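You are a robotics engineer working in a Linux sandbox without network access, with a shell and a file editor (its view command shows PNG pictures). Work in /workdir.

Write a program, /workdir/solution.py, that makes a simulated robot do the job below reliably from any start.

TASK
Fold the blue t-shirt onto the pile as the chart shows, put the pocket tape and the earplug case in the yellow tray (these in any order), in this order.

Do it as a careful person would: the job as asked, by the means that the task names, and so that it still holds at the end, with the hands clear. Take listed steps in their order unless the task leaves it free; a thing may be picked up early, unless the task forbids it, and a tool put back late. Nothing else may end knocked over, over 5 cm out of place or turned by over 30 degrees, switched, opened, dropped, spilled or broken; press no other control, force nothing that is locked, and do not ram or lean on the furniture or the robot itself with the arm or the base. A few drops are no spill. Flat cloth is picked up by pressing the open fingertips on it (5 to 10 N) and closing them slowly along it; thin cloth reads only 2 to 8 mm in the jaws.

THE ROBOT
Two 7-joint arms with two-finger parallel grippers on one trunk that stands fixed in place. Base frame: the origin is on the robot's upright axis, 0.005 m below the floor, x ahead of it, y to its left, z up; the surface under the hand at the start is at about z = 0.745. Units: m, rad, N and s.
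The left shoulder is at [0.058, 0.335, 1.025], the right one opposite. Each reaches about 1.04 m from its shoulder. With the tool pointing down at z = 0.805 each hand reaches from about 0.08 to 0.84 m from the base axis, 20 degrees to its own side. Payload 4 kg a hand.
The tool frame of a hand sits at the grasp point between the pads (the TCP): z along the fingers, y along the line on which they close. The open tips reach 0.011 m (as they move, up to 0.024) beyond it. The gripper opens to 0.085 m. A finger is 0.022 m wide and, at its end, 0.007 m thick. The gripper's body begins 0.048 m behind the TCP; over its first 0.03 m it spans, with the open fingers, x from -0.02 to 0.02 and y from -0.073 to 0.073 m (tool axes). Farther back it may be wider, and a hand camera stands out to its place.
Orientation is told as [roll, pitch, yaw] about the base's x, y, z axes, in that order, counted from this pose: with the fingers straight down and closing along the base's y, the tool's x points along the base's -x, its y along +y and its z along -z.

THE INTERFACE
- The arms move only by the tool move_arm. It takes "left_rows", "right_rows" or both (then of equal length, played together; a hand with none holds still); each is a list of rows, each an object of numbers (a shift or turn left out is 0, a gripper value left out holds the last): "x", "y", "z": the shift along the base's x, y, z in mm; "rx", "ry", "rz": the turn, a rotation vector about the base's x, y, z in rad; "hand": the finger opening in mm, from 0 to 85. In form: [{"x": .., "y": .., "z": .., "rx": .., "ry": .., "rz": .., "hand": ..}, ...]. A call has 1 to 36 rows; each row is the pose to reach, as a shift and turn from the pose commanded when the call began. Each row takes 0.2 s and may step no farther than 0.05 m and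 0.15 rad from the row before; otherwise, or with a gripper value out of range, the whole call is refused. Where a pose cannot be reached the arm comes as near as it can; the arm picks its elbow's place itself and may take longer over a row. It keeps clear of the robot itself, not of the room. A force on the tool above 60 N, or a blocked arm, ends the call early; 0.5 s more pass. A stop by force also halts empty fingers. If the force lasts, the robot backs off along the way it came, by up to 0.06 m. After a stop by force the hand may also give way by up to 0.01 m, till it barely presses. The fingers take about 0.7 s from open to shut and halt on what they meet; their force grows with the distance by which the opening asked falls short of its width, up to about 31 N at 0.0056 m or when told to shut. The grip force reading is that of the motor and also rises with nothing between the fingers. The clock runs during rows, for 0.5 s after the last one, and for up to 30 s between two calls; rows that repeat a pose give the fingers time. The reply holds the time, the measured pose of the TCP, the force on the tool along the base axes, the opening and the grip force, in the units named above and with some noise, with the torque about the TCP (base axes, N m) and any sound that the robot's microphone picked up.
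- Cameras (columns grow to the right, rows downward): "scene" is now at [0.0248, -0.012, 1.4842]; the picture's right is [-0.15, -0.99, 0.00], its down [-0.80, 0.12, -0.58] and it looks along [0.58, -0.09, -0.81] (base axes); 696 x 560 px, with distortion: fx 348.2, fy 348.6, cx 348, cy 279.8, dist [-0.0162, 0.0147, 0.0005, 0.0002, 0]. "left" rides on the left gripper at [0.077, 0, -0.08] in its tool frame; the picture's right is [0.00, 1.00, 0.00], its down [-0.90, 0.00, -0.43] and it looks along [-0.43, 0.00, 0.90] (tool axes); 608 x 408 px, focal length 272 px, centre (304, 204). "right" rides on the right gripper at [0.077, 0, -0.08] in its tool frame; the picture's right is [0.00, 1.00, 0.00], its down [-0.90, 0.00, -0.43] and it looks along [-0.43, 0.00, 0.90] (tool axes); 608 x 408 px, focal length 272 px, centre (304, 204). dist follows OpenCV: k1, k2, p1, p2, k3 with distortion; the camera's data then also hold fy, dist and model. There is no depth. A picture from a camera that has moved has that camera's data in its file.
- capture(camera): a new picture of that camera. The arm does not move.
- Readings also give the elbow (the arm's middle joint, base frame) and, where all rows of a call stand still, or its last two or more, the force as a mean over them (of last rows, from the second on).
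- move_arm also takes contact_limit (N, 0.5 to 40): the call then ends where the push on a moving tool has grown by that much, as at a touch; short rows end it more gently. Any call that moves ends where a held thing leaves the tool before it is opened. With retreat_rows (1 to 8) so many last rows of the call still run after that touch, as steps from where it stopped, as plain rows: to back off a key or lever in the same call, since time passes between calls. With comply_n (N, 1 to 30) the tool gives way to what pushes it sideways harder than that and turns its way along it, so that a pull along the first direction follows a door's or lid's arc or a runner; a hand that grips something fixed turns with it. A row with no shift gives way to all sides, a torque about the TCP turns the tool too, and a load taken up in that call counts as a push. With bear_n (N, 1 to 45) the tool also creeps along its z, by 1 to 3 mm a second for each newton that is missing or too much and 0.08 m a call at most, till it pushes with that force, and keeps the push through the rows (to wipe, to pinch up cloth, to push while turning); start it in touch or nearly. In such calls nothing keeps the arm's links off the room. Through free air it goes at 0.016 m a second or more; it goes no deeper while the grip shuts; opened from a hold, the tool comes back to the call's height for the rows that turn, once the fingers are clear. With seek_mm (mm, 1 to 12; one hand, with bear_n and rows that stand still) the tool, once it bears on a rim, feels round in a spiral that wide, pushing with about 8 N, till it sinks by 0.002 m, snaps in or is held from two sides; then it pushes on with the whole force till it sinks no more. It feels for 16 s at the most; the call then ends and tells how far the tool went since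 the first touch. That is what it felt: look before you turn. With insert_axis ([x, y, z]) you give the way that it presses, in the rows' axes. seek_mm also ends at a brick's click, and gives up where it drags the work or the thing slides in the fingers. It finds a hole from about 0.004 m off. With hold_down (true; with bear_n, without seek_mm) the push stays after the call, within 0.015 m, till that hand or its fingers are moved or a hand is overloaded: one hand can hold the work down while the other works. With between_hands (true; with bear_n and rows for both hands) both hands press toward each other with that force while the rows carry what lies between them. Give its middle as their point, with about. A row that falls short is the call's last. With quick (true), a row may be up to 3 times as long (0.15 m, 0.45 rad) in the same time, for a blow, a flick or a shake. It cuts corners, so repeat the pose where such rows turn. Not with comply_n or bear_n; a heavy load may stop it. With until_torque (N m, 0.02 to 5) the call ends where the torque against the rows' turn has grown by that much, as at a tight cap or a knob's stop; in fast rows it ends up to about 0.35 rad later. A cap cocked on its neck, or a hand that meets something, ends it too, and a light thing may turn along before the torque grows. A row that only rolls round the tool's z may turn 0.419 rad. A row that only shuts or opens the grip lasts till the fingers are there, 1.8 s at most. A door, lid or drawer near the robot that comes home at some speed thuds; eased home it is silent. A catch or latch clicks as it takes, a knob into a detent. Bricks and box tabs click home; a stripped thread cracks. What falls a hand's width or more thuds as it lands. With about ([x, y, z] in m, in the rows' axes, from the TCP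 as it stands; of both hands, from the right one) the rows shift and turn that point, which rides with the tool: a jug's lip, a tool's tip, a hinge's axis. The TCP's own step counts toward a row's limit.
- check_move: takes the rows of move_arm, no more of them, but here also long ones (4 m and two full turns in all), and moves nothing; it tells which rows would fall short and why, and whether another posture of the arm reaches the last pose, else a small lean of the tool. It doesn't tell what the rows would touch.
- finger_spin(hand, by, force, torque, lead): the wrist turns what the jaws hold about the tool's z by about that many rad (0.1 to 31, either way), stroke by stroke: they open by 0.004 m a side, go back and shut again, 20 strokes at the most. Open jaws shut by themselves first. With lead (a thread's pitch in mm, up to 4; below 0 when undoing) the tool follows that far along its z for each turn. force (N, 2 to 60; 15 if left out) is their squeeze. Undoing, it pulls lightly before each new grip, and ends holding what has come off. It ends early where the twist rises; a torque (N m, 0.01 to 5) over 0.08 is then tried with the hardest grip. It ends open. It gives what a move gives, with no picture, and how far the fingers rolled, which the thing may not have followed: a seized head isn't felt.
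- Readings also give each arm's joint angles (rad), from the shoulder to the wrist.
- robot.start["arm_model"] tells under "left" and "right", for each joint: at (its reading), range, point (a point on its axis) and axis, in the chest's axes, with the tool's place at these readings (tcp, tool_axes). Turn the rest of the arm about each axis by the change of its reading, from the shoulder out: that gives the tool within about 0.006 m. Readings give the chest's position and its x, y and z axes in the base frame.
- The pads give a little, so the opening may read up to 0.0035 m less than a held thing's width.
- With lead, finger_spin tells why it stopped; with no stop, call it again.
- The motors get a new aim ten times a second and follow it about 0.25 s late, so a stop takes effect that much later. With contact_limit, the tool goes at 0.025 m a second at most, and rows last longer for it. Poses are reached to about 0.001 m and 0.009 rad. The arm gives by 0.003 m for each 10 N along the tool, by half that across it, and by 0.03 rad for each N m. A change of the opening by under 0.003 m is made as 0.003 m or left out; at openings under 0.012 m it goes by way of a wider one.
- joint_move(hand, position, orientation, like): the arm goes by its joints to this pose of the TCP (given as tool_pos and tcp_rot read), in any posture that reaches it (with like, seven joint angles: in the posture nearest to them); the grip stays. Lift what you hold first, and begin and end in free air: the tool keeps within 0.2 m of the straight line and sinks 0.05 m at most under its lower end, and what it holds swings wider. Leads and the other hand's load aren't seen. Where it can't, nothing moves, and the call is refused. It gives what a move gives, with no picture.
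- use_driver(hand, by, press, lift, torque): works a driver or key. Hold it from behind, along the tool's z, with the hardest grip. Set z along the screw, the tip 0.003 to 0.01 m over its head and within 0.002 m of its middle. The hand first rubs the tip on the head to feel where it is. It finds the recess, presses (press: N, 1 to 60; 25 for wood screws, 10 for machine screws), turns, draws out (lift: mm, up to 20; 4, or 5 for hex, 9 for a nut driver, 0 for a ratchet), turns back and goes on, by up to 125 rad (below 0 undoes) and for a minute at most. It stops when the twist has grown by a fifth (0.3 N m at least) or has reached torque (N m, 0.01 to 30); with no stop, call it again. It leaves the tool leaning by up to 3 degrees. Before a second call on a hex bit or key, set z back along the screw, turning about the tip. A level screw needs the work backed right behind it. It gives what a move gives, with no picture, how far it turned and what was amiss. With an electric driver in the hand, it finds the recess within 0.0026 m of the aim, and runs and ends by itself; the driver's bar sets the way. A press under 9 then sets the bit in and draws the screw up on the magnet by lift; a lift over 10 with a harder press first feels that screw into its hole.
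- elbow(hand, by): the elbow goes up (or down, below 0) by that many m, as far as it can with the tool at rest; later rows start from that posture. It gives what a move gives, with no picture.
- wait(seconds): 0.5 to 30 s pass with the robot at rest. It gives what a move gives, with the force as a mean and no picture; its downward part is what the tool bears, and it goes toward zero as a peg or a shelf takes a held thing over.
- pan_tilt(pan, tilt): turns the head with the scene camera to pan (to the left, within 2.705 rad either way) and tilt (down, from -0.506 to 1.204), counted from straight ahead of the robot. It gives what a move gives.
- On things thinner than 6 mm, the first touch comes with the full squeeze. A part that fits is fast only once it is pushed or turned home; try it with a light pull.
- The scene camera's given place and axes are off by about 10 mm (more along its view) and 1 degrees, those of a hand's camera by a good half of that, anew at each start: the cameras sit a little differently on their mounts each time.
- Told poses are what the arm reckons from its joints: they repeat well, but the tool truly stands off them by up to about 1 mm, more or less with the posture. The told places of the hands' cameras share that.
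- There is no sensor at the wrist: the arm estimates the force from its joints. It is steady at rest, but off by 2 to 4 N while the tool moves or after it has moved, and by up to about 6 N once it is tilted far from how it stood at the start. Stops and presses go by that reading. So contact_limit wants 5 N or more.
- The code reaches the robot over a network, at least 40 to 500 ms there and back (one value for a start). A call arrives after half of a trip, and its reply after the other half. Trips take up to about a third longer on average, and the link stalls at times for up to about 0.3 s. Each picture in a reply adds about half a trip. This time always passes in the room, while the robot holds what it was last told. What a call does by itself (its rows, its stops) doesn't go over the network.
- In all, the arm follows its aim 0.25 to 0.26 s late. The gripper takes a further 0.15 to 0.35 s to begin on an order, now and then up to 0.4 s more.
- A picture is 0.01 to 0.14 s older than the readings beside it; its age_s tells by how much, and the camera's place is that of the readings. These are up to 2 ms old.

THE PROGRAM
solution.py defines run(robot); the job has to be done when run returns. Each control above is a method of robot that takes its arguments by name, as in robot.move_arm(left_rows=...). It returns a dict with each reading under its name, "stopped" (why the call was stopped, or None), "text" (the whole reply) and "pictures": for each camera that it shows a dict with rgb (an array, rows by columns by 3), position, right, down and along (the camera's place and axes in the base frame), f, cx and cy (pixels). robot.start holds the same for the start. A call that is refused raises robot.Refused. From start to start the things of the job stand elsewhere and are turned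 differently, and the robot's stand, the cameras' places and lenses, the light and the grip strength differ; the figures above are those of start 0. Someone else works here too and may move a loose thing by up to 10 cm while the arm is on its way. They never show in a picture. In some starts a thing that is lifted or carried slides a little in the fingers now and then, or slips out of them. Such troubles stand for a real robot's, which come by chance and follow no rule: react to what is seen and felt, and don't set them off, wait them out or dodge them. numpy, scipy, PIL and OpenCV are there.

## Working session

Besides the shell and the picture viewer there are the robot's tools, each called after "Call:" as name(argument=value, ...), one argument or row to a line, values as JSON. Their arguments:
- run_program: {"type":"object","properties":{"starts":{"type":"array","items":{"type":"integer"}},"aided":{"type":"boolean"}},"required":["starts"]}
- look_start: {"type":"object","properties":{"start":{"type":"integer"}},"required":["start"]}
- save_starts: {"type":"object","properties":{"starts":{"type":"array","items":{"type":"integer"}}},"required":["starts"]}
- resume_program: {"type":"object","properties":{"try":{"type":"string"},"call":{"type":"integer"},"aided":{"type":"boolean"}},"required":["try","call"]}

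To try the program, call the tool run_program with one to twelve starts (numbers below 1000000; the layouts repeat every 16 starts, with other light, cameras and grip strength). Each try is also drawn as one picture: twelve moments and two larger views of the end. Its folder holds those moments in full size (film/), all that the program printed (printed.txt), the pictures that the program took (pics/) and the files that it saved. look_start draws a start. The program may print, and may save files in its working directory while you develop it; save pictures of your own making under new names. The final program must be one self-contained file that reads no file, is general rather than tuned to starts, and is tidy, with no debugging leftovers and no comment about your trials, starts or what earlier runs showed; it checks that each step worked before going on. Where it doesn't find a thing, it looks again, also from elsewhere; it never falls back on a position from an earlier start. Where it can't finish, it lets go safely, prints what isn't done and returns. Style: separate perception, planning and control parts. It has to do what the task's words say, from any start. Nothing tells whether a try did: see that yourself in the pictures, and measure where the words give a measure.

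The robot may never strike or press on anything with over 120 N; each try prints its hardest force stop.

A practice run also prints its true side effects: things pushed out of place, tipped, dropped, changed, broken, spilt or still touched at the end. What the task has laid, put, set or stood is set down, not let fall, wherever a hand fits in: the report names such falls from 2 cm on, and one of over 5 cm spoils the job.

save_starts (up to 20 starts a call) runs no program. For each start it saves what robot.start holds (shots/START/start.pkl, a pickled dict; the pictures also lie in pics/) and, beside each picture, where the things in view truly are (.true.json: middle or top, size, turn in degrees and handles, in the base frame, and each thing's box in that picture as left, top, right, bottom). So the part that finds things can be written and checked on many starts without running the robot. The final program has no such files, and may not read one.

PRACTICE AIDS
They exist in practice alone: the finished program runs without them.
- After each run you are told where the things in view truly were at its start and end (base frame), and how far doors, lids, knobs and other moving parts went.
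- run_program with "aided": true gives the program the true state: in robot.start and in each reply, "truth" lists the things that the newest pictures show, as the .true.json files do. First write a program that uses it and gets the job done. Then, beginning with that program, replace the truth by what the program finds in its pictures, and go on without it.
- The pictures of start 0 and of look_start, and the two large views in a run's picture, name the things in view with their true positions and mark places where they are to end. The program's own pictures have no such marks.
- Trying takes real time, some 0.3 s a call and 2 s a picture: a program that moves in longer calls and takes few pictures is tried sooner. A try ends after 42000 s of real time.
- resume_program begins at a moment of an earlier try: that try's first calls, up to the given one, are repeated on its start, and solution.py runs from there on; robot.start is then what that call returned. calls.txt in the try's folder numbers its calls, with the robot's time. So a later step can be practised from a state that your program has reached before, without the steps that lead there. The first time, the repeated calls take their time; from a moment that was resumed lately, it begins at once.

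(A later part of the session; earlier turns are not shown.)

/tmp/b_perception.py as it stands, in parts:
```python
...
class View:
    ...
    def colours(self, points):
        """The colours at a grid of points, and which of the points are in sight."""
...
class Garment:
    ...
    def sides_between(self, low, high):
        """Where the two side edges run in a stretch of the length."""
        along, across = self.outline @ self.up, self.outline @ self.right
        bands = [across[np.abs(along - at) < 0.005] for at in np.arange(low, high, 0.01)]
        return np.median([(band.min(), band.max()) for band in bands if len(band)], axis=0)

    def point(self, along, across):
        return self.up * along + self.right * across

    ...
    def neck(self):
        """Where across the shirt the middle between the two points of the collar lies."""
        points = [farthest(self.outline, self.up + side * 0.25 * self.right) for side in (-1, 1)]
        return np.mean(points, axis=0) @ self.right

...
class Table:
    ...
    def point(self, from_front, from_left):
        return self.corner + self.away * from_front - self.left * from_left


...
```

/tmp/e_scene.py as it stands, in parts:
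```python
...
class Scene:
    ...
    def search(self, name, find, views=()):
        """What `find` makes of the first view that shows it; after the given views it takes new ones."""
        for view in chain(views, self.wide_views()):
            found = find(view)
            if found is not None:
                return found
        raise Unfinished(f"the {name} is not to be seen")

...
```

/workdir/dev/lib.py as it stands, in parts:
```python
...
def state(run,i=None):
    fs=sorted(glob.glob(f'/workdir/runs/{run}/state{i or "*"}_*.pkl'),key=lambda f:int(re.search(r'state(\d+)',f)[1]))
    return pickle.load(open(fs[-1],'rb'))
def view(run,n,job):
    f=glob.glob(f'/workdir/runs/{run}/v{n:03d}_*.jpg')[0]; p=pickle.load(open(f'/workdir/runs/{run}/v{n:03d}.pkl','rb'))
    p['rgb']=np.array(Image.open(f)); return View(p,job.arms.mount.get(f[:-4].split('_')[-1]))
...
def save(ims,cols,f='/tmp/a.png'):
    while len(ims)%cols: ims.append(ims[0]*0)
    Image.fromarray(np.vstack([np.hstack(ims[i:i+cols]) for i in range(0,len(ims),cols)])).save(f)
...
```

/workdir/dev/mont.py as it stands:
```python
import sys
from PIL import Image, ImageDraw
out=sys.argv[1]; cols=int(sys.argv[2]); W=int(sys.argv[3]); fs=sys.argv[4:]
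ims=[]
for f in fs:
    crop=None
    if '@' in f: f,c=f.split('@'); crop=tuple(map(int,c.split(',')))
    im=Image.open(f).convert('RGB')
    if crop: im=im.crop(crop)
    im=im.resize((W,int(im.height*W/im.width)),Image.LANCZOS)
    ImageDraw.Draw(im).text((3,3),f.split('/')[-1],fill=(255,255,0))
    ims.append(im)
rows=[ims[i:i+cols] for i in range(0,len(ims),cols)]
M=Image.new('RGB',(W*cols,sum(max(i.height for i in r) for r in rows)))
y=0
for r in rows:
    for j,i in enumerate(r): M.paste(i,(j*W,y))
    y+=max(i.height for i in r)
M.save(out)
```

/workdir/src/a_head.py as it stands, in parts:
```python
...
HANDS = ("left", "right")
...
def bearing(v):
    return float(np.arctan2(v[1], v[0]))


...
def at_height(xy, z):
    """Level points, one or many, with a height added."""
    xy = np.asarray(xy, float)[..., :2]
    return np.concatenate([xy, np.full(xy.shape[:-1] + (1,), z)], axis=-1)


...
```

```bash
cd /workdir && for s in 49 58 61 59; do echo == $s; awk '/=== STEP 7/,/=== STEP 8/' runs/022_start$s/log.txt | cut -c1-220 | grep -v "^ *File\|^    " | head -50; awk '/=== STEP 7/,/=== STEP 8/' runs/022_start$s/log.txt | grep "^      r" | cut -c1-80; done
```

```text
== 49
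=== STEP 7 push_pile_back
195 move_arm t=469.7 real=3199 {'left_rows': 2}
196 move_arm t=471.4 real=3201 {'right_rows': 4}
197 capture right
198 move_arm t=476.4 real=3204 {'right_rows': 16}
199 move_arm t=478.1 real=3205 {'right_rows': 4}
200 move_arm t=484.7 real=3307 {'right_rows': 27}
201 move_arm t=486.6 real=3326 {'right_rows': 1}
202 move_arm t=491.2 real=3330 {'right_rows': 18}
203 capture right
Traceback (most recent call last):
sol.Unfinished: the pile is not back in its place

204 capture left
205 capture right
206 capture scene
  seen shirt: middle [0.543 0.079] dir 82.8 L 0.355 W 0.275 neckoff 0.007
  seen pile: middle [ 0.477 -0.763] dir -30.5 L 0.354 W 0.279 neckoff -0.002
  ground 0.7430002399993441 0.781500047999984 Table(corner=array([0.369, 0.42 ]), away=array([ 0.996, -0.086]), left=array([0.086, 0.996]))
  true blue t-shirt {'centre': [0.462, -0.76, 0.794], 'corners': [[0.404, -0.577, 0.789], [0.263, -0.795, 0.795], [0.531, -0.958, 0.792], [0.675, -0.729, 0.788]], 'top_z': 0.823, 'own_corners': [[0.603, -0.819, 0.791], [
  true pocket tape {'centre': [0.748, 0.349, 0.756], 'size': [0.055, 0.05, 0.026], 'yaw': 85.0, 'tilt': 0, 'foot_top_z': [0.743, 0.769]}
  true earplug case {'centre': [0.742, 0.29, 0.753], 'size': [0.046, 0.034, 0.02], 'yaw': -95.0, 'tilt': 0, 'foot_top_z': [0.743, 0.763]}
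  true folded t-shirtTrue {'centre': [0.472, -0.766, 0.772], 'size': [0.286, 0.372, 0.02], 'yaw': -119.0, 'tilt': 0, 'foot_top_z': [0.763, 0.782]}
  true folded t-shirtFalse {'centre': [0.48, -0.77, 0.752], 'size': [0.286, 0.372, 0.02], 'yaw': -121.0, 'tilt': 0, 'foot_top_z': [0.739, 0.765]}
  true yellow tray {'centre': [0.894, 0.29, 0.758], 'size': [0.13, 0.16, 0.03], 'yaw': -95.0, 'tilt': 0, 'foot_top_z': [0.743, 0.773]}
  true folding chart {'centre': [0.894, -0.867, 0.876], 'size': [0.42, 0.193, 0.265], 'yaw': -95.0, 'tilt': 0, 'foot_top_z': [0.743, 1.008]}
      r [0.4336, -0.3316, 1.1394] F [-2.2, 0.0, -2.9] w 0.0853 g 0.1 q [-1.5  0.
      r [0.5679, -0.1543, 0.8733] F [-0.7, 0.6, -0.6] w 0.0705 g 0.1 q [ 0.1  0.
      r [0.5684, -0.1535, 0.7634] F [-1.1, 0.3, -0.3] w 0.0705 g 0.0 q [ 0.2  1.
      r [0.5644, -0.6309, 0.7635] F [-0.3, 0.9, -2.1] w 0.0705 g 0.0 q [-0.7  1.
      r [0.5703, -0.6018, 0.7682] F [0.5, 0.3, -2.3] w 0.0705 g 0.1 q [-0.7  1. 
      r [0.4431, -0.7784, 1.1399] F [-2.7, 2.6, -3.2] w 0.0853 g 0.1 q [-1.5  0.
== 58
=== STEP 7 push_pile_back
210 move_arm t=391.5 real=3453 {'left_rows': 2}
211 move_arm t=392.9 real=3454 {'right_rows': 4}
212 capture right
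213 move_arm t=397.2 real=3457 {'right_rows': 16}
214 move_arm t=398.6 real=3458 {'right_rows': 4}
215 move_arm t=404.6 real=3531 {'right_rows': 27}
216 move_arm t=406.2 real=3546 {'right_rows': 1}
217 move_arm t=411.2 real=3552 {'right_rows': 18}
218 capture right
219 move_arm t=414.3 real=3555 {'right_rows': 11}
220 move_arm t=416.1 real=3566 {'right_rows': 4}
221 move_arm t=420.0 real=3619 {'right_rows': 16}
222 move_arm t=420.8 real=3620 {'right_rows': 1}
223 move_arm t=425.1 real=3623 {'right_rows': 18}
224 capture right
Traceback (most recent call last):
sol.Unfinished: the pile is not back in its place

225 capture left
226 capture right
227 capture scene
  seen shirt: middle [0.535 0.081] dir 92.9 L 0.354 W 0.276 neckoff 0.010
  seen pile: middle [ 0.559 -0.79 ] dir -8.5 L 0.283 W 0.331 neckoff 0.008
  ground 0.7399 0.777500347998759 Table(corner=array([0.352, 0.449]), away=array([1.   , 0.014]), left=array([-0.014,  1.   ]))
  true blue t-shirt {'centre': [0.557, -0.782, 0.79], 'corners': [[0.449, -0.61, 0.783], [0.401, -0.931, 0.782], [0.669, -0.981, 0.793], [0.72, -0.661, 0.798]], 'top_z': 0.811, 'own_corners': [[0.566, -0.958, 0.791], [0.
  true pocket tape {'centre': [0.701, 0.416, 0.753], 'size': [0.055, 0.05, 0.026], 'yaw': 91.0, 'tilt': 0, 'foot_top_z': [0.74, 0.766]}
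  true earplug case {'centre': [0.702, 0.357, 0.75], 'size': [0.046, 0.034, 0.02], 'yaw': -89.0, 'tilt': 0, 'foot_top_z': [0.74, 0.76]}
  true folded t-shirtTrue {'centre': [0.553, -0.797, 0.769], 'size': [0.286, 0.372, 0.02], 'yaw': 174.0, 'tilt': 0, 'foot_top_z': [0.759, 0.779]}
  true yellow tray {'centre': [0.85, 0.372, 0.755], 'size': [0.13, 0.16, 0.03], 'yaw': -90.0, 'tilt': 0, 'foot_top_z': [0.74, 0.77]}
  true folded t-shirtFalse {'centre': [0.542, -0.809, 0.749], 'size': [0.286, 0.372, 0.02], 'yaw': 174.0, 'tilt': 0, 'foot_top_z': [0.736, 0.761]}
  true folding chart {'centre': [1.0, -0.795, 0.873], 'size': [0.42, 0.193, 0.265], 'yaw': -86.0, 'tilt': 0, 'foot_top_z': [0.74, 1.005]}
      r [0.4808, -0.3238, 1.1361] F [1.1, -0.8, -2.1] w 0.0852 g 0.1 q [-1.2  0.
      r [0.6187, -0.1465, 0.8729] F [-0.8, -1.2, -1.2] w 0.0703 g 0.0 q [ 0.1  1
      r [0.6194, -0.147, 0.7604] F [0.3, 0.3, -0.1] w 0.0703 g 0.0 q [ 0.1  1.2 
      r [0.6525, -0.6114, 0.7613] F [0.1, 1.1, -0.3] w 0.0703 g 0.1 q [-0.6  1.2
      r [0.6589, -0.5826, 0.7653] F [0.2, 0.2, -0.8] w 0.0703 g 0.0 q [-0.5  1.2
      r [0.53, -0.7555, 1.1368] F [0.0, 0.1, -0.5] w 0.0852 g 0.1 q [-1.3  0.9 -
      r [0.4106, -0.5206, 0.8742] F [0.7, -0.1, -0.8] w 0.0703 g 0.1 q [-0.9  0.
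      r [0.4116, -0.5194, 0.7595] F [-0.6, 1.2, -0.5] w 0.0703 g 0.1 q [-0.6  0.
      r [0.6539, -0.6109, 0.7614] F [-1.3, 0.9, -0.2] w 0.0703 g 0.0 q [-0.5  1.
      r [0.66, -0.5839, 0.7664] F [0.0, -0.2, 1.1] w 0.0703 g 0.0 q [-0.4  1.1 -
      r [0.5312, -0.7565, 1.1358] F [0.4, 0.6, -1.8] w 0.0852 g 0.0 q [-1.2  0.8
== 61
=== STEP 7 push_pile_back
195 move_arm t=454.9 real=3278 {'left_rows': 2}
196 move_arm t=457.4 real=3279 {'right_rows': 4}
197 capture right
198 move_arm t=462.6 real=3283 {'right_rows': 17}
199 move_arm t=465.1 real=3285 {'right_rows': 4}
200 move_arm t=471.3 real=3387 {'right_rows': 26}
201 move_arm t=472.4 real=3404 {'right_rows': 1}
202 move_arm t=477.8 real=3408 {'right_rows': 18}
203 capture right
204 move_arm t=482.6 real=3411 {'right_rows': 12}
205 joint_move t=485.3 real=3413 {'hand': 'right'}
206 move_arm t=487.7 real=3438 {'right_rows': 4} stops so far: 1, the hardest at 75 N stopped in row 4 (right hand): the force on the tool passed its limit at 75 N (the readings are from after the stop); the commanded po
Traceback (most recent call last):
sol.Unfinished: a move fell short (stopped in row 4 (right hand): the force on the tool passed its limit at 75 N (the readings are from after the stop); the commanded pose is now the measured one)

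207 capture left
208 capture right
209 capture scene
  seen shirt: middle [0.518 0.079] dir 91.5 L 0.358 W 0.271 neckoff 0.002
  seen pile: middle [ 0.446 -0.719] dir 18.7 L 0.280 W 0.274 neckoff -0.042
  ground 0.738500155999687 0.7761 Table(corner=array([0.308, 0.438]), away=array([ 1.   , -0.005]), left=array([0.005, 1.   ]))
  true blue t-shirt {'centre': [0.43, -0.674, 0.79], 'corners': [[0.503, -0.494, 0.787], [0.28, -0.571, 0.803], [0.357, -0.869, 0.787], [0.611, -0.79, 0.785]], 'top_z': 0.826, 'own_corners': [[0.491, -0.815, 0.786], [0.4
  true pocket tape {'centre': [0.694, 0.312, 0.751], 'size': [0.055, 0.05, 0.026], 'yaw': 89.0, 'tilt': 0, 'foot_top_z': [0.738, 0.764]}
  true earplug case {'centre': [0.695, 0.394, 0.748], 'size': [0.046, 0.034, 0.02], 'yaw': -91.0, 'tilt': 0, 'foot_top_z': [0.738, 0.758]}
  true folded t-shirtTrue {'centre': [0.439, -0.693, 0.768], 'size': [0.286, 0.372, 0.02], 'yaw': -159.0, 'tilt': 0, 'foot_top_z': [0.758, 0.778]}
  true folded t-shirtFalse {'centre': [0.433, -0.704, 0.748], 'size': [0.286, 0.372, 0.02], 'yaw': -160.0, 'tilt': 0, 'foot_top_z': [0.735, 0.76]}
  true yellow tray {'centre': [0.831, 0.35, 0.753], 'size': [0.13, 0.16, 0.03], 'yaw': -90.0, 'tilt': 0, 'foot_top_z': [0.738, 0.768]}
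  true folding chart {'centre': [1.013, -0.812, 0.871], 'size': [0.42, 0.193, 0.265], 'yaw': -85.0, 'tilt': 0, 'foot_top_z': [0.738, 1.004]}
      r [0.448, -0.351, 1.1348] F [1.1, 0.7, -4.4] w 0.0852 g 0.1 q [-1.6  0.4 -
      r [0.5955, -0.1773, 0.8728] F [-0.3, -0.7, -1.1] w 0.0699 g 0.0 q [ 0.1  0
      r [0.5954, -0.1788, 0.7598] F [0.2, 1.0, -2.3] w 0.0699 g 0.1 q [ 0.1  1.1
      r [0.6105, -0.631, 0.7594] F [0.6, 2.6, -0.1] w 0.0699 g 0.1 q [-0.6  1.1 
      r [0.6183, -0.6015, 0.7643] F [-0.5, 0.9, -4.3] w 0.0699 g 0.0 q [-0.6  1.
      r [0.479, -0.775, 1.1345] F [-0.6, 0.6, -4.2] w 0.0852 g 0.0 q [-1.4  0.8 
      r [0.3887, -0.549, 0.8733] F [0.4, 1.6, -2.6] w 0.0699 g 0.1 q [-0.8  0.4 
      r [0.3894, -0.5485, 0.8734] F [-1.0, 0.9, -3.6] w 0.0699 g 0.0 q [-1.2  0.
      r [0.3943, -0.5476, 0.7938] F [-0.4, 2.6, 1.1] w 0.0757 g 1.3 q [-1.   0.7
== 59
=== STEP 7 push_pile_back
203 move_arm t=507.9 real=3681 {'left_rows': 2}
204 move_arm t=509.7 real=3682 {'right_rows': 4}
205 capture right
206 move_arm t=515.6 real=3686 {'right_rows': 16}
207 joint_move t=525.0 real=3691 {'hand': 'right'}
208 move_arm t=527.0 real=3693 {'right_rows': 4}
209 move_arm t=534.4 real=3776 {'right_rows': 31}
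210 move_arm t=535.5 real=3782 {'right_rows': 1}
211 move_arm t=540.1 real=3785 {'right_rows': 18}
212 joint_move t=543.7 real=3787 {'hand': 'right'}
213 capture right
  seen shirt: middle [0.524 0.074] dir 87.3 L 0.363 W 0.282 neckoff 0.013
  seen pile: middle [ 0.507 -0.855] dir -12.4 L 0.349 W 0.284 neckoff -0.002
  ground 0.742500599995 0.7793 Table(corner=array([0.349, 0.353]), away=array([ 0.999, -0.051]), left=array([0.051, 0.999]))
  true blue t-shirt {'centre': [0.492, -0.851, 0.793], 'corners': [[0.374, -0.682, 0.797], [0.313, -0.951, 0.797], [0.614, -1.019, 0.795], [0.678, -0.747, 0.787]], 'top_z': 0.818, 'own_corners': [[0.653, -0.852, 0.792], 
  true pocket tape {'centre': [0.72, 0.235, 0.756], 'size': [0.055, 0.05, 0.026], 'yaw': -93.0, 'tilt': 0, 'foot_top_z': [0.743, 0.769]}
  true earplug case {'centre': [0.723, 0.294, 0.753], 'size': [0.046, 0.034, 0.02], 'yaw': 87.0, 'tilt': 0, 'foot_top_z': [0.743, 0.763]}
  true folded t-shirtTrue {'centre': [0.512, -0.855, 0.772], 'size': [0.286, 0.372, 0.02], 'yaw': -102.0, 'tilt': 0, 'foot_top_z': [0.762, 0.782]}
  true folded t-shirtFalse {'centre': [0.526, -0.866, 0.752], 'size': [0.286, 0.372, 0.02], 'yaw': -104.0, 'tilt': 0, 'foot_top_z': [0.739, 0.764]}
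  true yellow tray {'centre': [0.87, 0.242, 0.758], 'size': [0.13, 0.16, 0.03], 'yaw': -93.0, 'tilt': 0, 'foot_top_z': [0.743, 0.773]}
  true folding chart {'centre': [0.893, -0.919, 0.875], 'size': [0.42, 0.193, 0.265], 'yaw': -94.0, 'tilt': 0, 'foot_top_z': [0.743, 1.008]}
=== STEP 8 fill_tray
      r [0.4323, -0.3434, 1.1384] F [-1.9, -0.1, -2.8] w 0.0849 g 0.1 q [-1.7  0
      r [0.5575, -0.161, 0.8746] F [0.1, 1.3, -2.0] w 0.0699 g 0.1 q [-2.2 -1.1 
      r [0.5578, -0.1613, 0.8741] F [1.2, 1.1, -0.9] w 0.0699 g 0.0 q [ 0.1  0.9
      r [0.5574, -0.1612, 0.763] F [-1.2, 0.5, -1.7] w 0.0699 g 0.0 q [ 0.1  1. 
      r [0.5521, -0.708, 0.7631] F [2.1, 2.0, -2.5] w 0.0699 g 0.3 q [-0.8  1.1 
      r [0.5568, -0.68, 0.768] F [0.9, 0.8, -1.6] w 0.0699 g 0.1 q [-0.8  1.  -0
      r [0.4323, -0.8554, 1.1393] F [-0.8, -0.1, -3.0] w 0.0852 g 0.0 q [-1.4  0
      r [0.4309, -0.8572, 1.1382] F [-0.8, 0.7, -0.5] w 0.0852 g 0.1 q [-1.3  0.
```

```bash
cd /workdir && python3 dev/mont.py /tmp/a.png 4 400 $(ls runs/022_start49/v*_s7_right.jpg | head -4) $(ls runs/022_start58/v*_s7_right.jpg | head -4) $(ls runs/022_start61/v*_s7_right.jpg | head -4)
```

```text
(no output)
```

View /tmp/a.png

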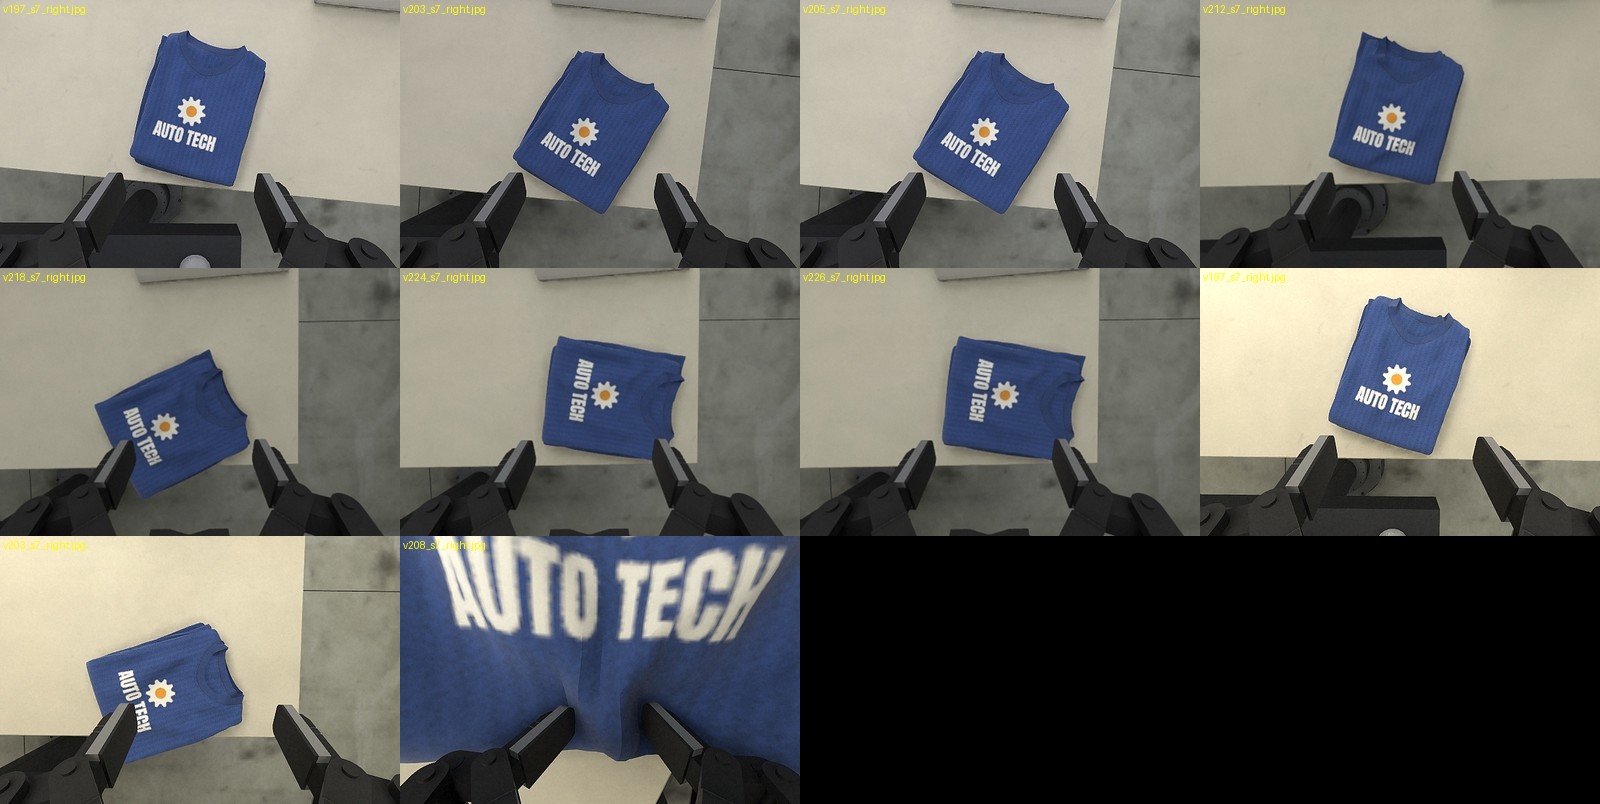

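```bash
cd /workdir && python3 dev/stack.py 022
```

```text
022_start48 pile 0.350 0.269 stack 0.354 0.280 corners [[134, -130], [-183, -122], [-169, 142], [154, 128]] hem [[119, -28], [136, 54]] neck [154, 6] top 37 true pile [[3, -2]]
022_start49 pile 0.352 0.271 stack 0.354 0.279 corners [[-149, -130], [-164, 129], [149, 139], [161, -131]] hem [[144, -18], [129, 77]] neck [168, 0] top 41 true pile [[4, 2]]
022_start52 pile 0.348 0.267 stack 0.365 0.268 corners [[156, -122], [-194, -75], [-167, 142], [152, 130]] hem [[-13, 63], [127, 60]] neck [160, -3] top 50 true pile [[1, 1]]
022_start53 pile 0.354 0.273 stack 0.367 0.286 corners [[153, -141], [-161, -127], [-150, 146], [149, 140]] hem [[150, -51], [117, 88]] neck [166, -27] top 43 true pile [[-3, -1]]
022_start57 pile 0.351 0.270 stack 0.345 0.275 corners [[-168, -118], [-156, 142], [156, 126], [152, -133]] hem [[145, -11], [147, 48]] neck [156, -7] top 44 true pile [[5, 2]]
022_start58 pile 0.347 0.268 stack 0.339 0.279 corners [[-154, -152], [-172, 124], [151, 129], [170, -136]] hem [[159, -33], [145, 53]] neck [155, -8] top 32 true pile [[3, -1]]
022_start59 pile 0.351 0.271 stack 0.349 0.283 corners [[-168, -139], [-168, 137], [141, 136], [142, -143]] hem [[141, -36], [119, 90]] neck [160, -6] top 39 true pile [[5, -1]]
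022_start61 pile 0.352 0.271 stack 0.349 0.275 corners [[-159, -140], [-170, 123], [153, 124], [154, -132]] hem [[137, -12], [123, 66]] neck [158, 9] top 39 true pile [[2, -1]]
022_start62 pile 0.352 0.270 stack 0.356 0.284 corners [[-158, -140], [-160, 134], [165, 115], [153, -140]] hem [[142, -35], [116, 93]] neck [160, -16] top 45 true pile [[3, 0]]
022_start63 pile 0.352 0.270 stack 0.347 0.275 corners [[146, -135], [-167, -137], [-167, 142], [151, 126]] hem [[144, -36], [117, 83]] neck [156, -2] top 37 true pile [[3, -7]]
```

View /tmp/a.png

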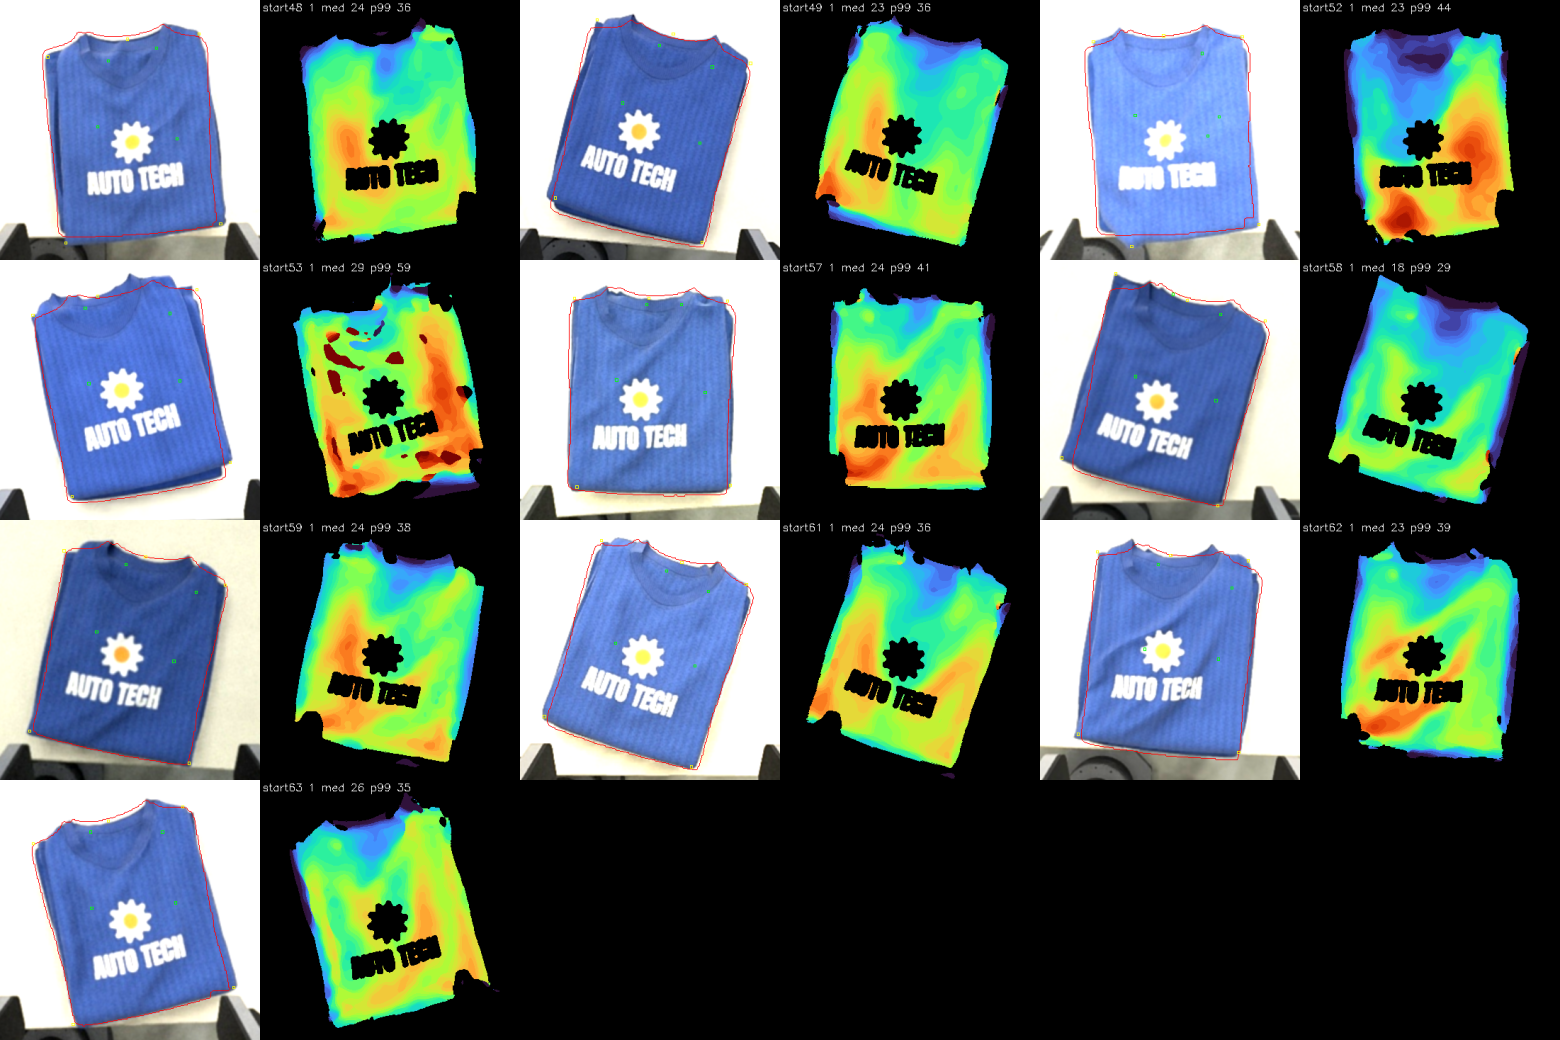

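```bash
cd /workdir && cat > dev/geo.py <<'E'
"""geo.py RUN: true hem corners, neck and seen edges after each fold, in the shirt's frame, counted from the true neck"""
exec(open('/workdir/dev/lib.py').read())
import ast
for i in (1,2,3,4):
  print('after step',i)
  for d in sorted(glob.glob(f'/workdir/runs/{sys.argv[1]}*')):
    run=d.split('/')[-1]
    if not glob.glob(d+f'/state{i+1}_*'): continue
    s=state(run,i+1).scene.shirt
    log=open(d+'/log.txt').read().split(f'=== STEP {i}')[1].split(f'=== STEP {i+1}')[0]
    t=ast.literal_eval(re.search(r'true blue t-shirt (.*)',log)[1]); n=np.array(t['neck'][:2])
    loc=lambda p:np.round((np.array(p)[...,:2]-n)@np.column_stack([s.up,s.right])*1e3).astype(int).tolist()
    sd=lambda a,b:np.round((s.sides_between(a,b)-n@s.right)*1e3).astype(int).tolist()
    print(' ',run[9:],'dir %.1f'%np.degrees(bearing(s.up)),'L %.3f'%s.length,'own',loc(t['own_corners']),'sides hem',sd(s.bottom+.02,s.bottom+.08),'mid',sd(s.bottom+s.length*.45,s.bottom+s.length*.55),'top',sd(s.top-.12,s.top-.07),'neck seen %.0f'%((s.neck()-n@s.right)*1e3))
E
python3 dev/geo.py 022
```

```text
after step 1
  48 dir 90.0 L 0.698 own [[-681, 249], [-681, -248], [-132, -362], [-131, 362]] sides hem [-247, 243] mid [-247, 241] top [-281, 287] neck seen 2
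  49 dir 84.8 L 0.690 own [[-681, 249], [-680, -248], [-131, -362], [-132, 362]] sides hem [-249, 244] mid [-250, 245] top [-286, 275] neck seen -3
  52 dir 91.6 L 0.693 own [[-680, 249], [-680, -248], [-131, -362], [-130, 362]] sides hem [-245, 246] mid [-244, 247] top [-284, 284] neck seen 2
  53 dir 92.3 L 0.707 own [[-688, 223], [-671, -274], [-117, -367], [-143, 357]] sides hem [-264, 230] mid [-264, 234] top [-299, 263] neck seen 2
  54 dir 91.4 L 0.702 own [[-680, 248], [-680, -249], [-130, -362], [-131, 362]] sides hem [-246, 246] mid [-247, 246] top [-281, 288] neck seen 2
  56 dir 84.8 L 0.702 own [[-680, 249], [-680, -248], [-130, -362], [-131, 362]] sides hem [-244, 249] mid [-248, 250] top [-281, 279] neck seen 0
  57 dir 93.3 L 0.696 own [[-680, 250], [-681, -248], [-131, -362], [-129, 362]] sides hem [-248, 240] mid [-248, 242] top [-285, 280] neck seen -2
  58 dir 90.8 L 0.694 own [[-682, 246], [-680, -252], [-130, -362], [-132, 362]] sides hem [-249, 239] mid [-249, 240] top [-286, 276] neck seen -1
  59 dir 87.1 L 0.695 own [[-680, 249], [-682, -249], [-132, -363], [-131, 362]] sides hem [-248, 242] mid [-248, 242] top [-285, 280] neck seen -1
  61 dir 89.7 L 0.694 own [[-680, 251], [-681, -246], [-132, -361], [-129, 363]] sides hem [-245, 245] mid [-244, 246] top [-281, 287] neck seen 2
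  62 dir 88.0 L 0.695 own [[-681, 248], [-680, -250], [-130, -362], [-131, 362]] sides hem [-247, 243] mid [-248, 244] top [-289, 276] neck seen -2
  63 dir 92.3 L 0.703 own [[-681, 248], [-681, -249], [-131, -362], [-132, 362]] sides hem [-247, 243] mid [-247, 244] top [-286, 286] neck seen 0
after step 2
  48 dir 89.0 L 0.693 own [[-679, 245], [-671, -40], [-127, 62], [-129, 363]] sides hem [-138, 242] mid [-141, 247] top [-137, 291] neck seen 4
  49 dir 83.9 L 0.684 own [[-679, 243], [-667, -54], [-127, 51], [-131, 362]] sides hem [-144, 238] mid [-150, 242] top [-149, 278] neck seen -3
  52 dir 89.8 L 0.688 own [[-679, 244], [-665, -35], [-124, 55], [-129, 363]] sides hem [-132, 240] mid [-142, 248] top [-143, 285] neck seen 2
  53 dir 92.3 L 0.699 own [[-684, 222], [-655, -39], [-119, 54], [-142, 358]] sides hem [-131, 229] mid [-152, 236] top [-146, 268] neck seen 4
  54 dir 90.2 L 0.697 own [[-679, 245], [-663, -28], [-121, 69], [-129, 362]] sides hem [-131, 244] mid [-137, 249] top [-136, 288] neck seen 4
  56 dir 83.3 L 0.697 own [[-676, 253], [-672, -42], [-127, 62], [-126, 364]] sides hem [-133, 253] mid [-134, 249] top [-140, 286] neck seen -0
  57 dir 91.9 L 0.690 own [[-678, 247], [-659, -40], [-124, 48], [-128, 363]] sides hem [-140, 238] mid [-145, 243] top [-151, 285] neck seen -2
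  58 dir 89.6 L 0.688 own [[-680, 243], [-668, -40], [-124, 55], [-132, 363]] sides hem [-137, 237] mid [-143, 241] top [-145, 283] neck seen -0
  59 dir 86.5 L 0.690 own [[-678, 246], [-671, -48], [-127, 58], [-129, 363]] sides hem [-139, 238] mid [-147, 242] top [-146, 281] neck seen -1
  61 dir 88.4 L 0.690 own [[-676, 256], [-660, -46], [-130, 68], [-125, 364]] sides hem [-136, 249] mid [-137, 253] top [-137, 294] neck seen 2
  62 dir 87.0 L 0.688 own [[-679, 242], [-668, -51], [-130, 44], [-129, 362]] sides hem [-142, 239] mid [-147, 241] top [-153, 282] neck seen -3
  63 dir 90.8 L 0.700 own [[-677, 249], [-667, -38], [-124, 56], [-128, 362]] sides hem [-140, 244] mid [-134, 246] top [-145, 289] neck seen 1
after step 3
  48 dir 90.5 L 0.692 own [[-672, 9], [-670, -47], [-127, 60], [-133, -110]] sides hem [-144, 119] mid [-143, 121] top [-139, 119] neck seen 3
  49 dir 83.9 L 0.679 own [[-669, 6], [-663, -65], [-127, 50], [-136, -118]] sides hem [-154, 114] mid [-155, 110] top [-150, 109] neck seen -3
  52 dir 91.9 L 0.688 own [[-672, 16], [-665, -52], [-126, 49], [-148, -105]] sides hem [-148, 125] mid [-150, 123] top [-147, 120] neck seen 3
  53 dir 93.1 L 0.689 own [[-676, 16], [-650, -73], [-121, 44], [-151, -126]] sides hem [-163, 119] mid [-169, 106] top [-151, 109] neck seen 4
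  56 dir 84.9 L 0.696 own [[-673, 28], [-672, -53], [-132, 63], [-141, -101]] sides hem [-143, 140] mid [-140, 123] top [-140, 121] neck seen 1
  57 dir 93.7 L 0.689 own [[-667, -12], [-658, -52], [-126, 45], [-134, -120]] sides hem [-150, 107] mid [-155, 110] top [-151, 110] neck seen -1
  58 dir 91.1 L 0.688 own [[-673, 2], [-667, -45], [-126, 54], [-143, -104]] sides hem [-142, 113] mid [-145, 117] top [-146, 116] neck seen -0
  59 dir 87.1 L 0.688 own [[-671, 6], [-669, -64], [-128, 53], [-138, -114]] sides hem [-152, 116] mid [-154, 115] top [-148, 112] neck seen 0
  61 dir 88.8 L 0.689 own [[-667, 5], [-659, -44], [-131, 68], [-136, -98]] sides hem [-134, 121] mid [-136, 130] top [-135, 125] neck seen 2
  62 dir 88.9 L 0.689 own [[-670, 10], [-668, -68], [-133, 42], [-141, -119]] sides hem [-157, 117] mid [-154, 111] top [-153, 107] neck seen -2
  63 dir 91.9 L 0.699 own [[-674, 24], [-667, -50], [-126, 55], [-145, -106]] sides hem [-149, 125] mid [-148, 122] top [-144, 118] neck seen 0
after step 4
  48 dir 93.4 L 0.360 own [[-43, 20], [-40, -59], [-127, 59], [-128, -110]] sides hem [-148, 130] mid [-152, 134] top [-138, 135] neck seen 4
  49 dir 84.0 L 0.350 own [[-35, 14], [-34, -88], [-127, 51], [-130, -116]] sides hem [-154, 124] mid [-152, 122] top [-147, 116] neck seen -3
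  52 dir 92.6 L 0.355 own [[-25, 23], [-28, -67], [-123, 49], [-138, -104]] sides hem [-151, 133] mid [-149, 129] top [-147, 130] neck seen 2
  53 dir 95.2 L 0.359 own [[-21, 26], [-63, -123], [-122, 41], [-146, -130]] sides hem [-177, 109] mid [-179, 116] top [-166, 116] neck seen 3
  56 dir 85.0 L 0.364 own [[-32, 38], [-62, -100], [-130, 65], [-134, -97]] sides hem [-141, 142] mid [-138, 134] top [-141, 135] neck seen -0
  57 dir 96.2 L 0.354 own [[-24, -2], [-28, -67], [-124, 43], [-127, -122]] sides hem [-161, 112] mid [-160, 117] top [-154, 116] neck seen -1
  58 dir 94.2 L 0.348 own [[-8, 27], [-27, -61], [-123, 54], [-132, -106]] sides hem [-147, 128] mid [-153, 127] top [-143, 129] neck seen -0
  59 dir 87.9 L 0.360 own [[-36, 19], [-55, -113], [-129, 54], [-135, -113]] sides hem [-157, 125] mid [-158, 126] top [-151, 123] neck seen -1
  61 dir 91.0 L 0.351 own [[-32, 19], [-47, -73], [-129, 65], [-130, -99]] sides hem [-137, 137] mid [-137, 137] top [-133, 135] neck seen 3
  62 dir 90.5 L 0.355 own [[-32, 21], [-50, -113], [-132, 39], [-133, -120]] sides hem [-163, 123] mid [-165, 119] top [-160, 116] neck seen -2
  63 dir 93.2 L 0.367 own [[-33, 25], [-52, -101], [-125, 55], [-138, -107]] sides hem [-149, 127] mid [-148, 127] top [-146, 128] neck seen 0
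```

```bash
cd /workdir && cat > dev/whole.py <<'E'
"""whole.py RUN STEPS starts...: the whole shirt after steps (e.g. 234), from both hands' last views"""
exec(open('/workdir/dev/lib.py').read())
ims=[]
for i in map(int,sys.argv[2]):
  for st in sys.argv[3:]:
    run=f'{sys.argv[1]}_start{st}'; d='/workdir/runs/'+run
    j=state(run,i+1); s=j.scene; sh=s.shirt
    vs=[view(run,int(sorted(glob.glob(d+f'/v*_s{i}_{h}.jpg'))[-1].split('/v')[-1][:3]),j) for h in HANDS]
    n=0.76 if i<4 else 0.42
    al,ac=np.meshgrid(sh.top+0.03-np.arange(0,n,0.0016),sh.sides[0]-0.04+np.arange(0,0.4,0.0016),indexing='ij')
    g=at_height(sh.point(al[...,None],ac[...,None]),s.ground+0.008)
    (a,sa),(b,sb)=[v.colours(g) for v in vs]
    da,db=[np.linalg.norm(g-v.place,axis=-1) for v in vs]
    im=np.where(((da<db)&sa|~sb)[...,None],a,b); im=np.clip((im-20)*2,0,255).astype(np.uint8).copy()
    cv2.putText(im,f'{st} s{i}',(3,15),0,0.45,(255,0,0)); ims.append(im)
save(ims,len(sys.argv)-3)
E
python3 dev/whole.py 022 234 48 52 53 57 58 62
```

```text
(no output)
```

View /tmp/a.png

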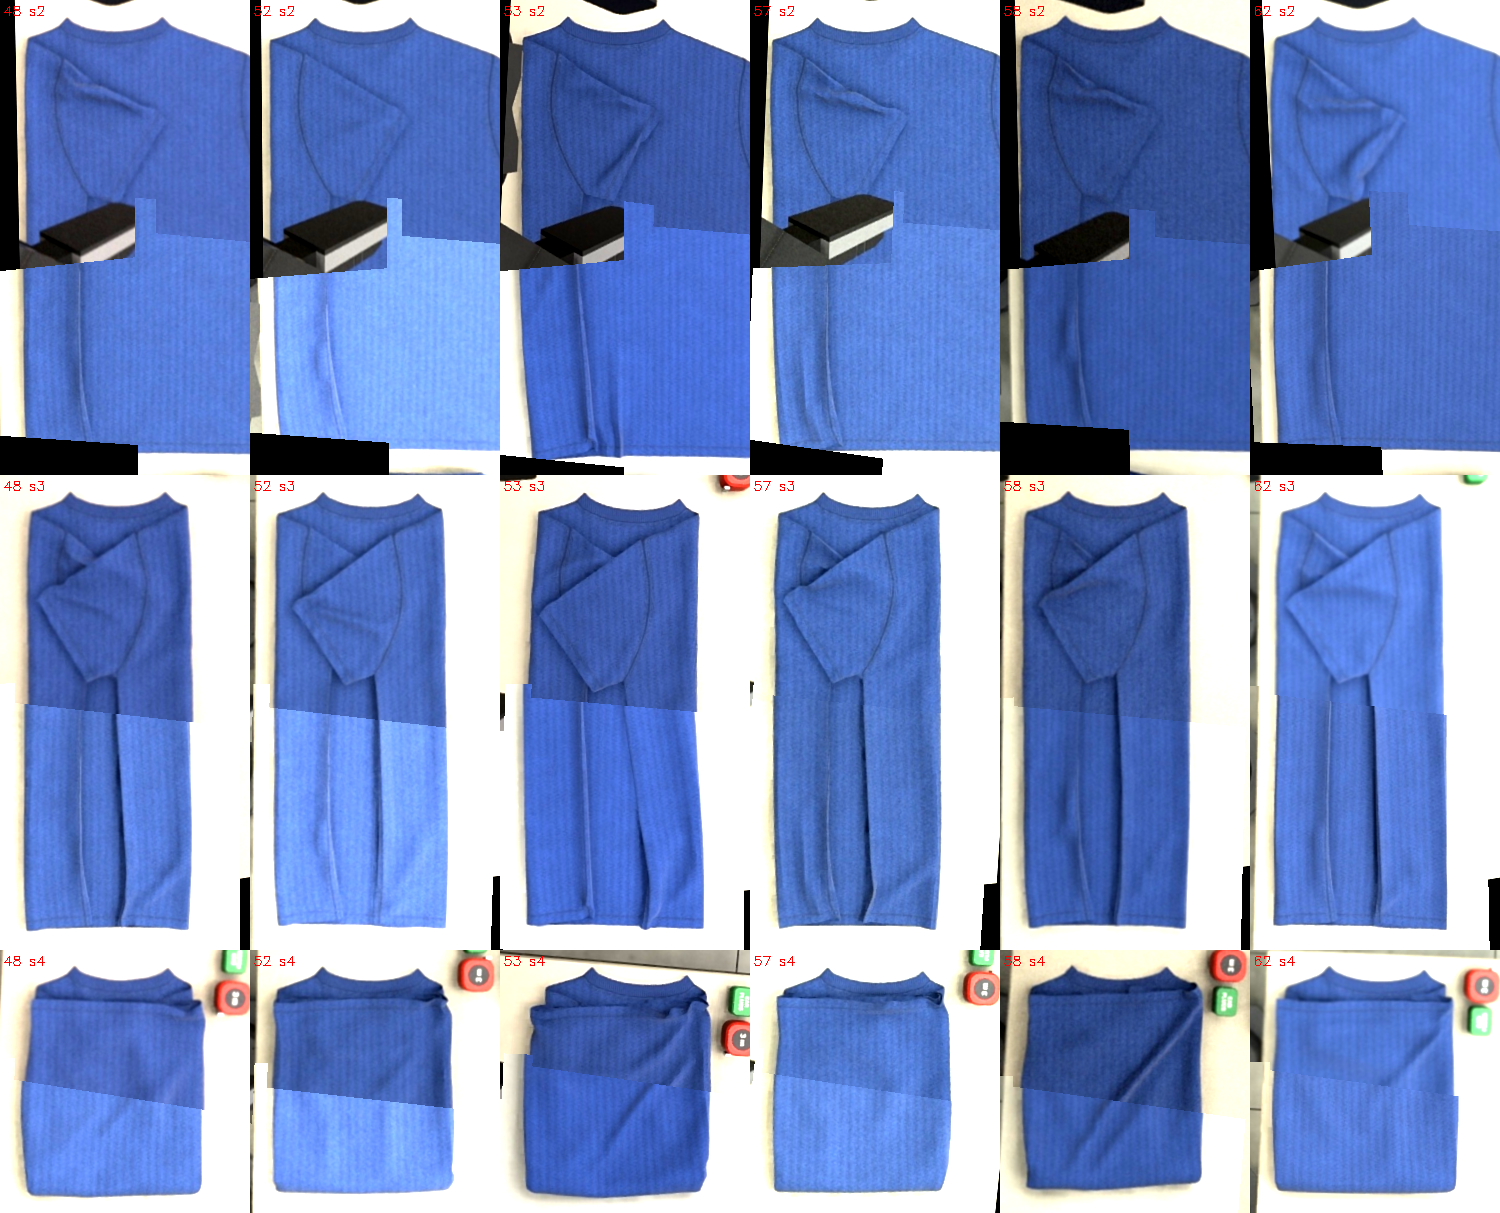

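```bash
cd /workdir && ls runs/022_start53 | grep -v "^v" ; ls runs/022_start53/pics | head -5; ls dev; cat > /tmp/p.py <<'E'
exec(open('/workdir/dev/lib.py').read())
for d in sorted(glob.glob('/workdir/runs/022*')):
    run=d.split('/')[-1]; j=state(run,1)
    print(run,*[(m.shift*1e3).round(1).tolist()+[round(np.degrees(m.roll),2)] for m in j.arms.mount.values()])
run='022_start53'; j=state(run,1); ims=[]
for h in HANDS:
  for f in sorted(glob.glob(f'/workdir/runs/{run}/v*_s0_{h}.jpg'))[:2]:
    im=np.array(Image.open(f)); im=cv2.resize(im[240:,100:520],None,fx=2,fy=2,interpolation=cv2.INTER_CUBIC)
    for t in j.arms.mount[h].tips: cv2.circle(im,tuple(np.round((t+0.5-[100,240])*2).astype(int).tolist()),2,(255,0,0),-1)
    ims.append(im)
save(ims,2)
E
python3 /tmp/p.py
```

```text
calls.txt
film
film.png
log.txt
pics
printed.txt
solution.py
state10_call257.pkl
state1_call29.pkl
state2_call63.pkl
state3_call82.pkl
state4_call113.pkl
state5_call139.pkl
state6_call159.pkl
state7_call193.pkl
state8_call204.pkl
state9_call256.pkl
000_left.json
000_left.png
000_right.json
000_right.png
000_scene.json
base.py
build.py
clear.py
common.py
e1.py
e2.py
e3.py
geo.py
h_film.py
h_g2.py
h_grip.py
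h_scan.py
h_x.py
kin.py
lib.py
mont.py
pinches.py
rep.py
stack.py
stage.py
sub.py
vis.py
whole.py
wrap.py
022_start48 [0.5, 0.8, 0.6, np.float64(-0.0)] [0.3, 2.1, -1.6, np.float64(0.25)]
022_start49 [-1.0, -5.8, 5.0, np.float64(-0.47)] [3.8, 6.1, -1.1, np.float64(-0.44)]
022_start52 [-0.3, -1.3, 0.5, np.float64(-0.25)] [4.4, -1.7, -10.4, np.float64(-0.34)]
022_start53 [-2.1, -1.2, -5.8, np.float64(0.26)] [-4.5, -2.2, 9.0, np.float64(-2.53)]
022_start54 [-2.2, 2.6, -6.8, np.float64(-0.45)] [0.9, -1.2, 6.5, np.float64(-0.47)]
022_start56 [-1.0, -4.2, 8.7, np.float64(-0.17)] [-5.1, -6.6, 0.6, np.float64(0.48)]
022_start57 [0.7, 3.0, -2.2, np.float64(0.06)] [-2.4, -3.9, 2.8, np.float64(0.36)]
022_start58 [-0.1, -7.4, 2.2, np.float64(-0.55)] [9.5, 4.4, -9.3, np.float64(0.34)]
022_start59 [5.3, -5.3, -0.3, np.float64(0.19)] [-2.1, -1.7, 2.1, np.float64(0.3)]
022_start61 [5.0, -1.0, -0.3, np.float64(-0.51)] [-3.3, -3.5, 2.7, np.float64(-0.3)]
022_start62 [5.2, -1.7, -3.6, np.float64(0.32)] [2.7, 0.1, 3.9, np.float64(0.24)]
022_start63 [8.4, 1.3, -7.6, np.float64(0.2)] [-1.5, 5.8, -4.1, np.float64(-0.57)]
```

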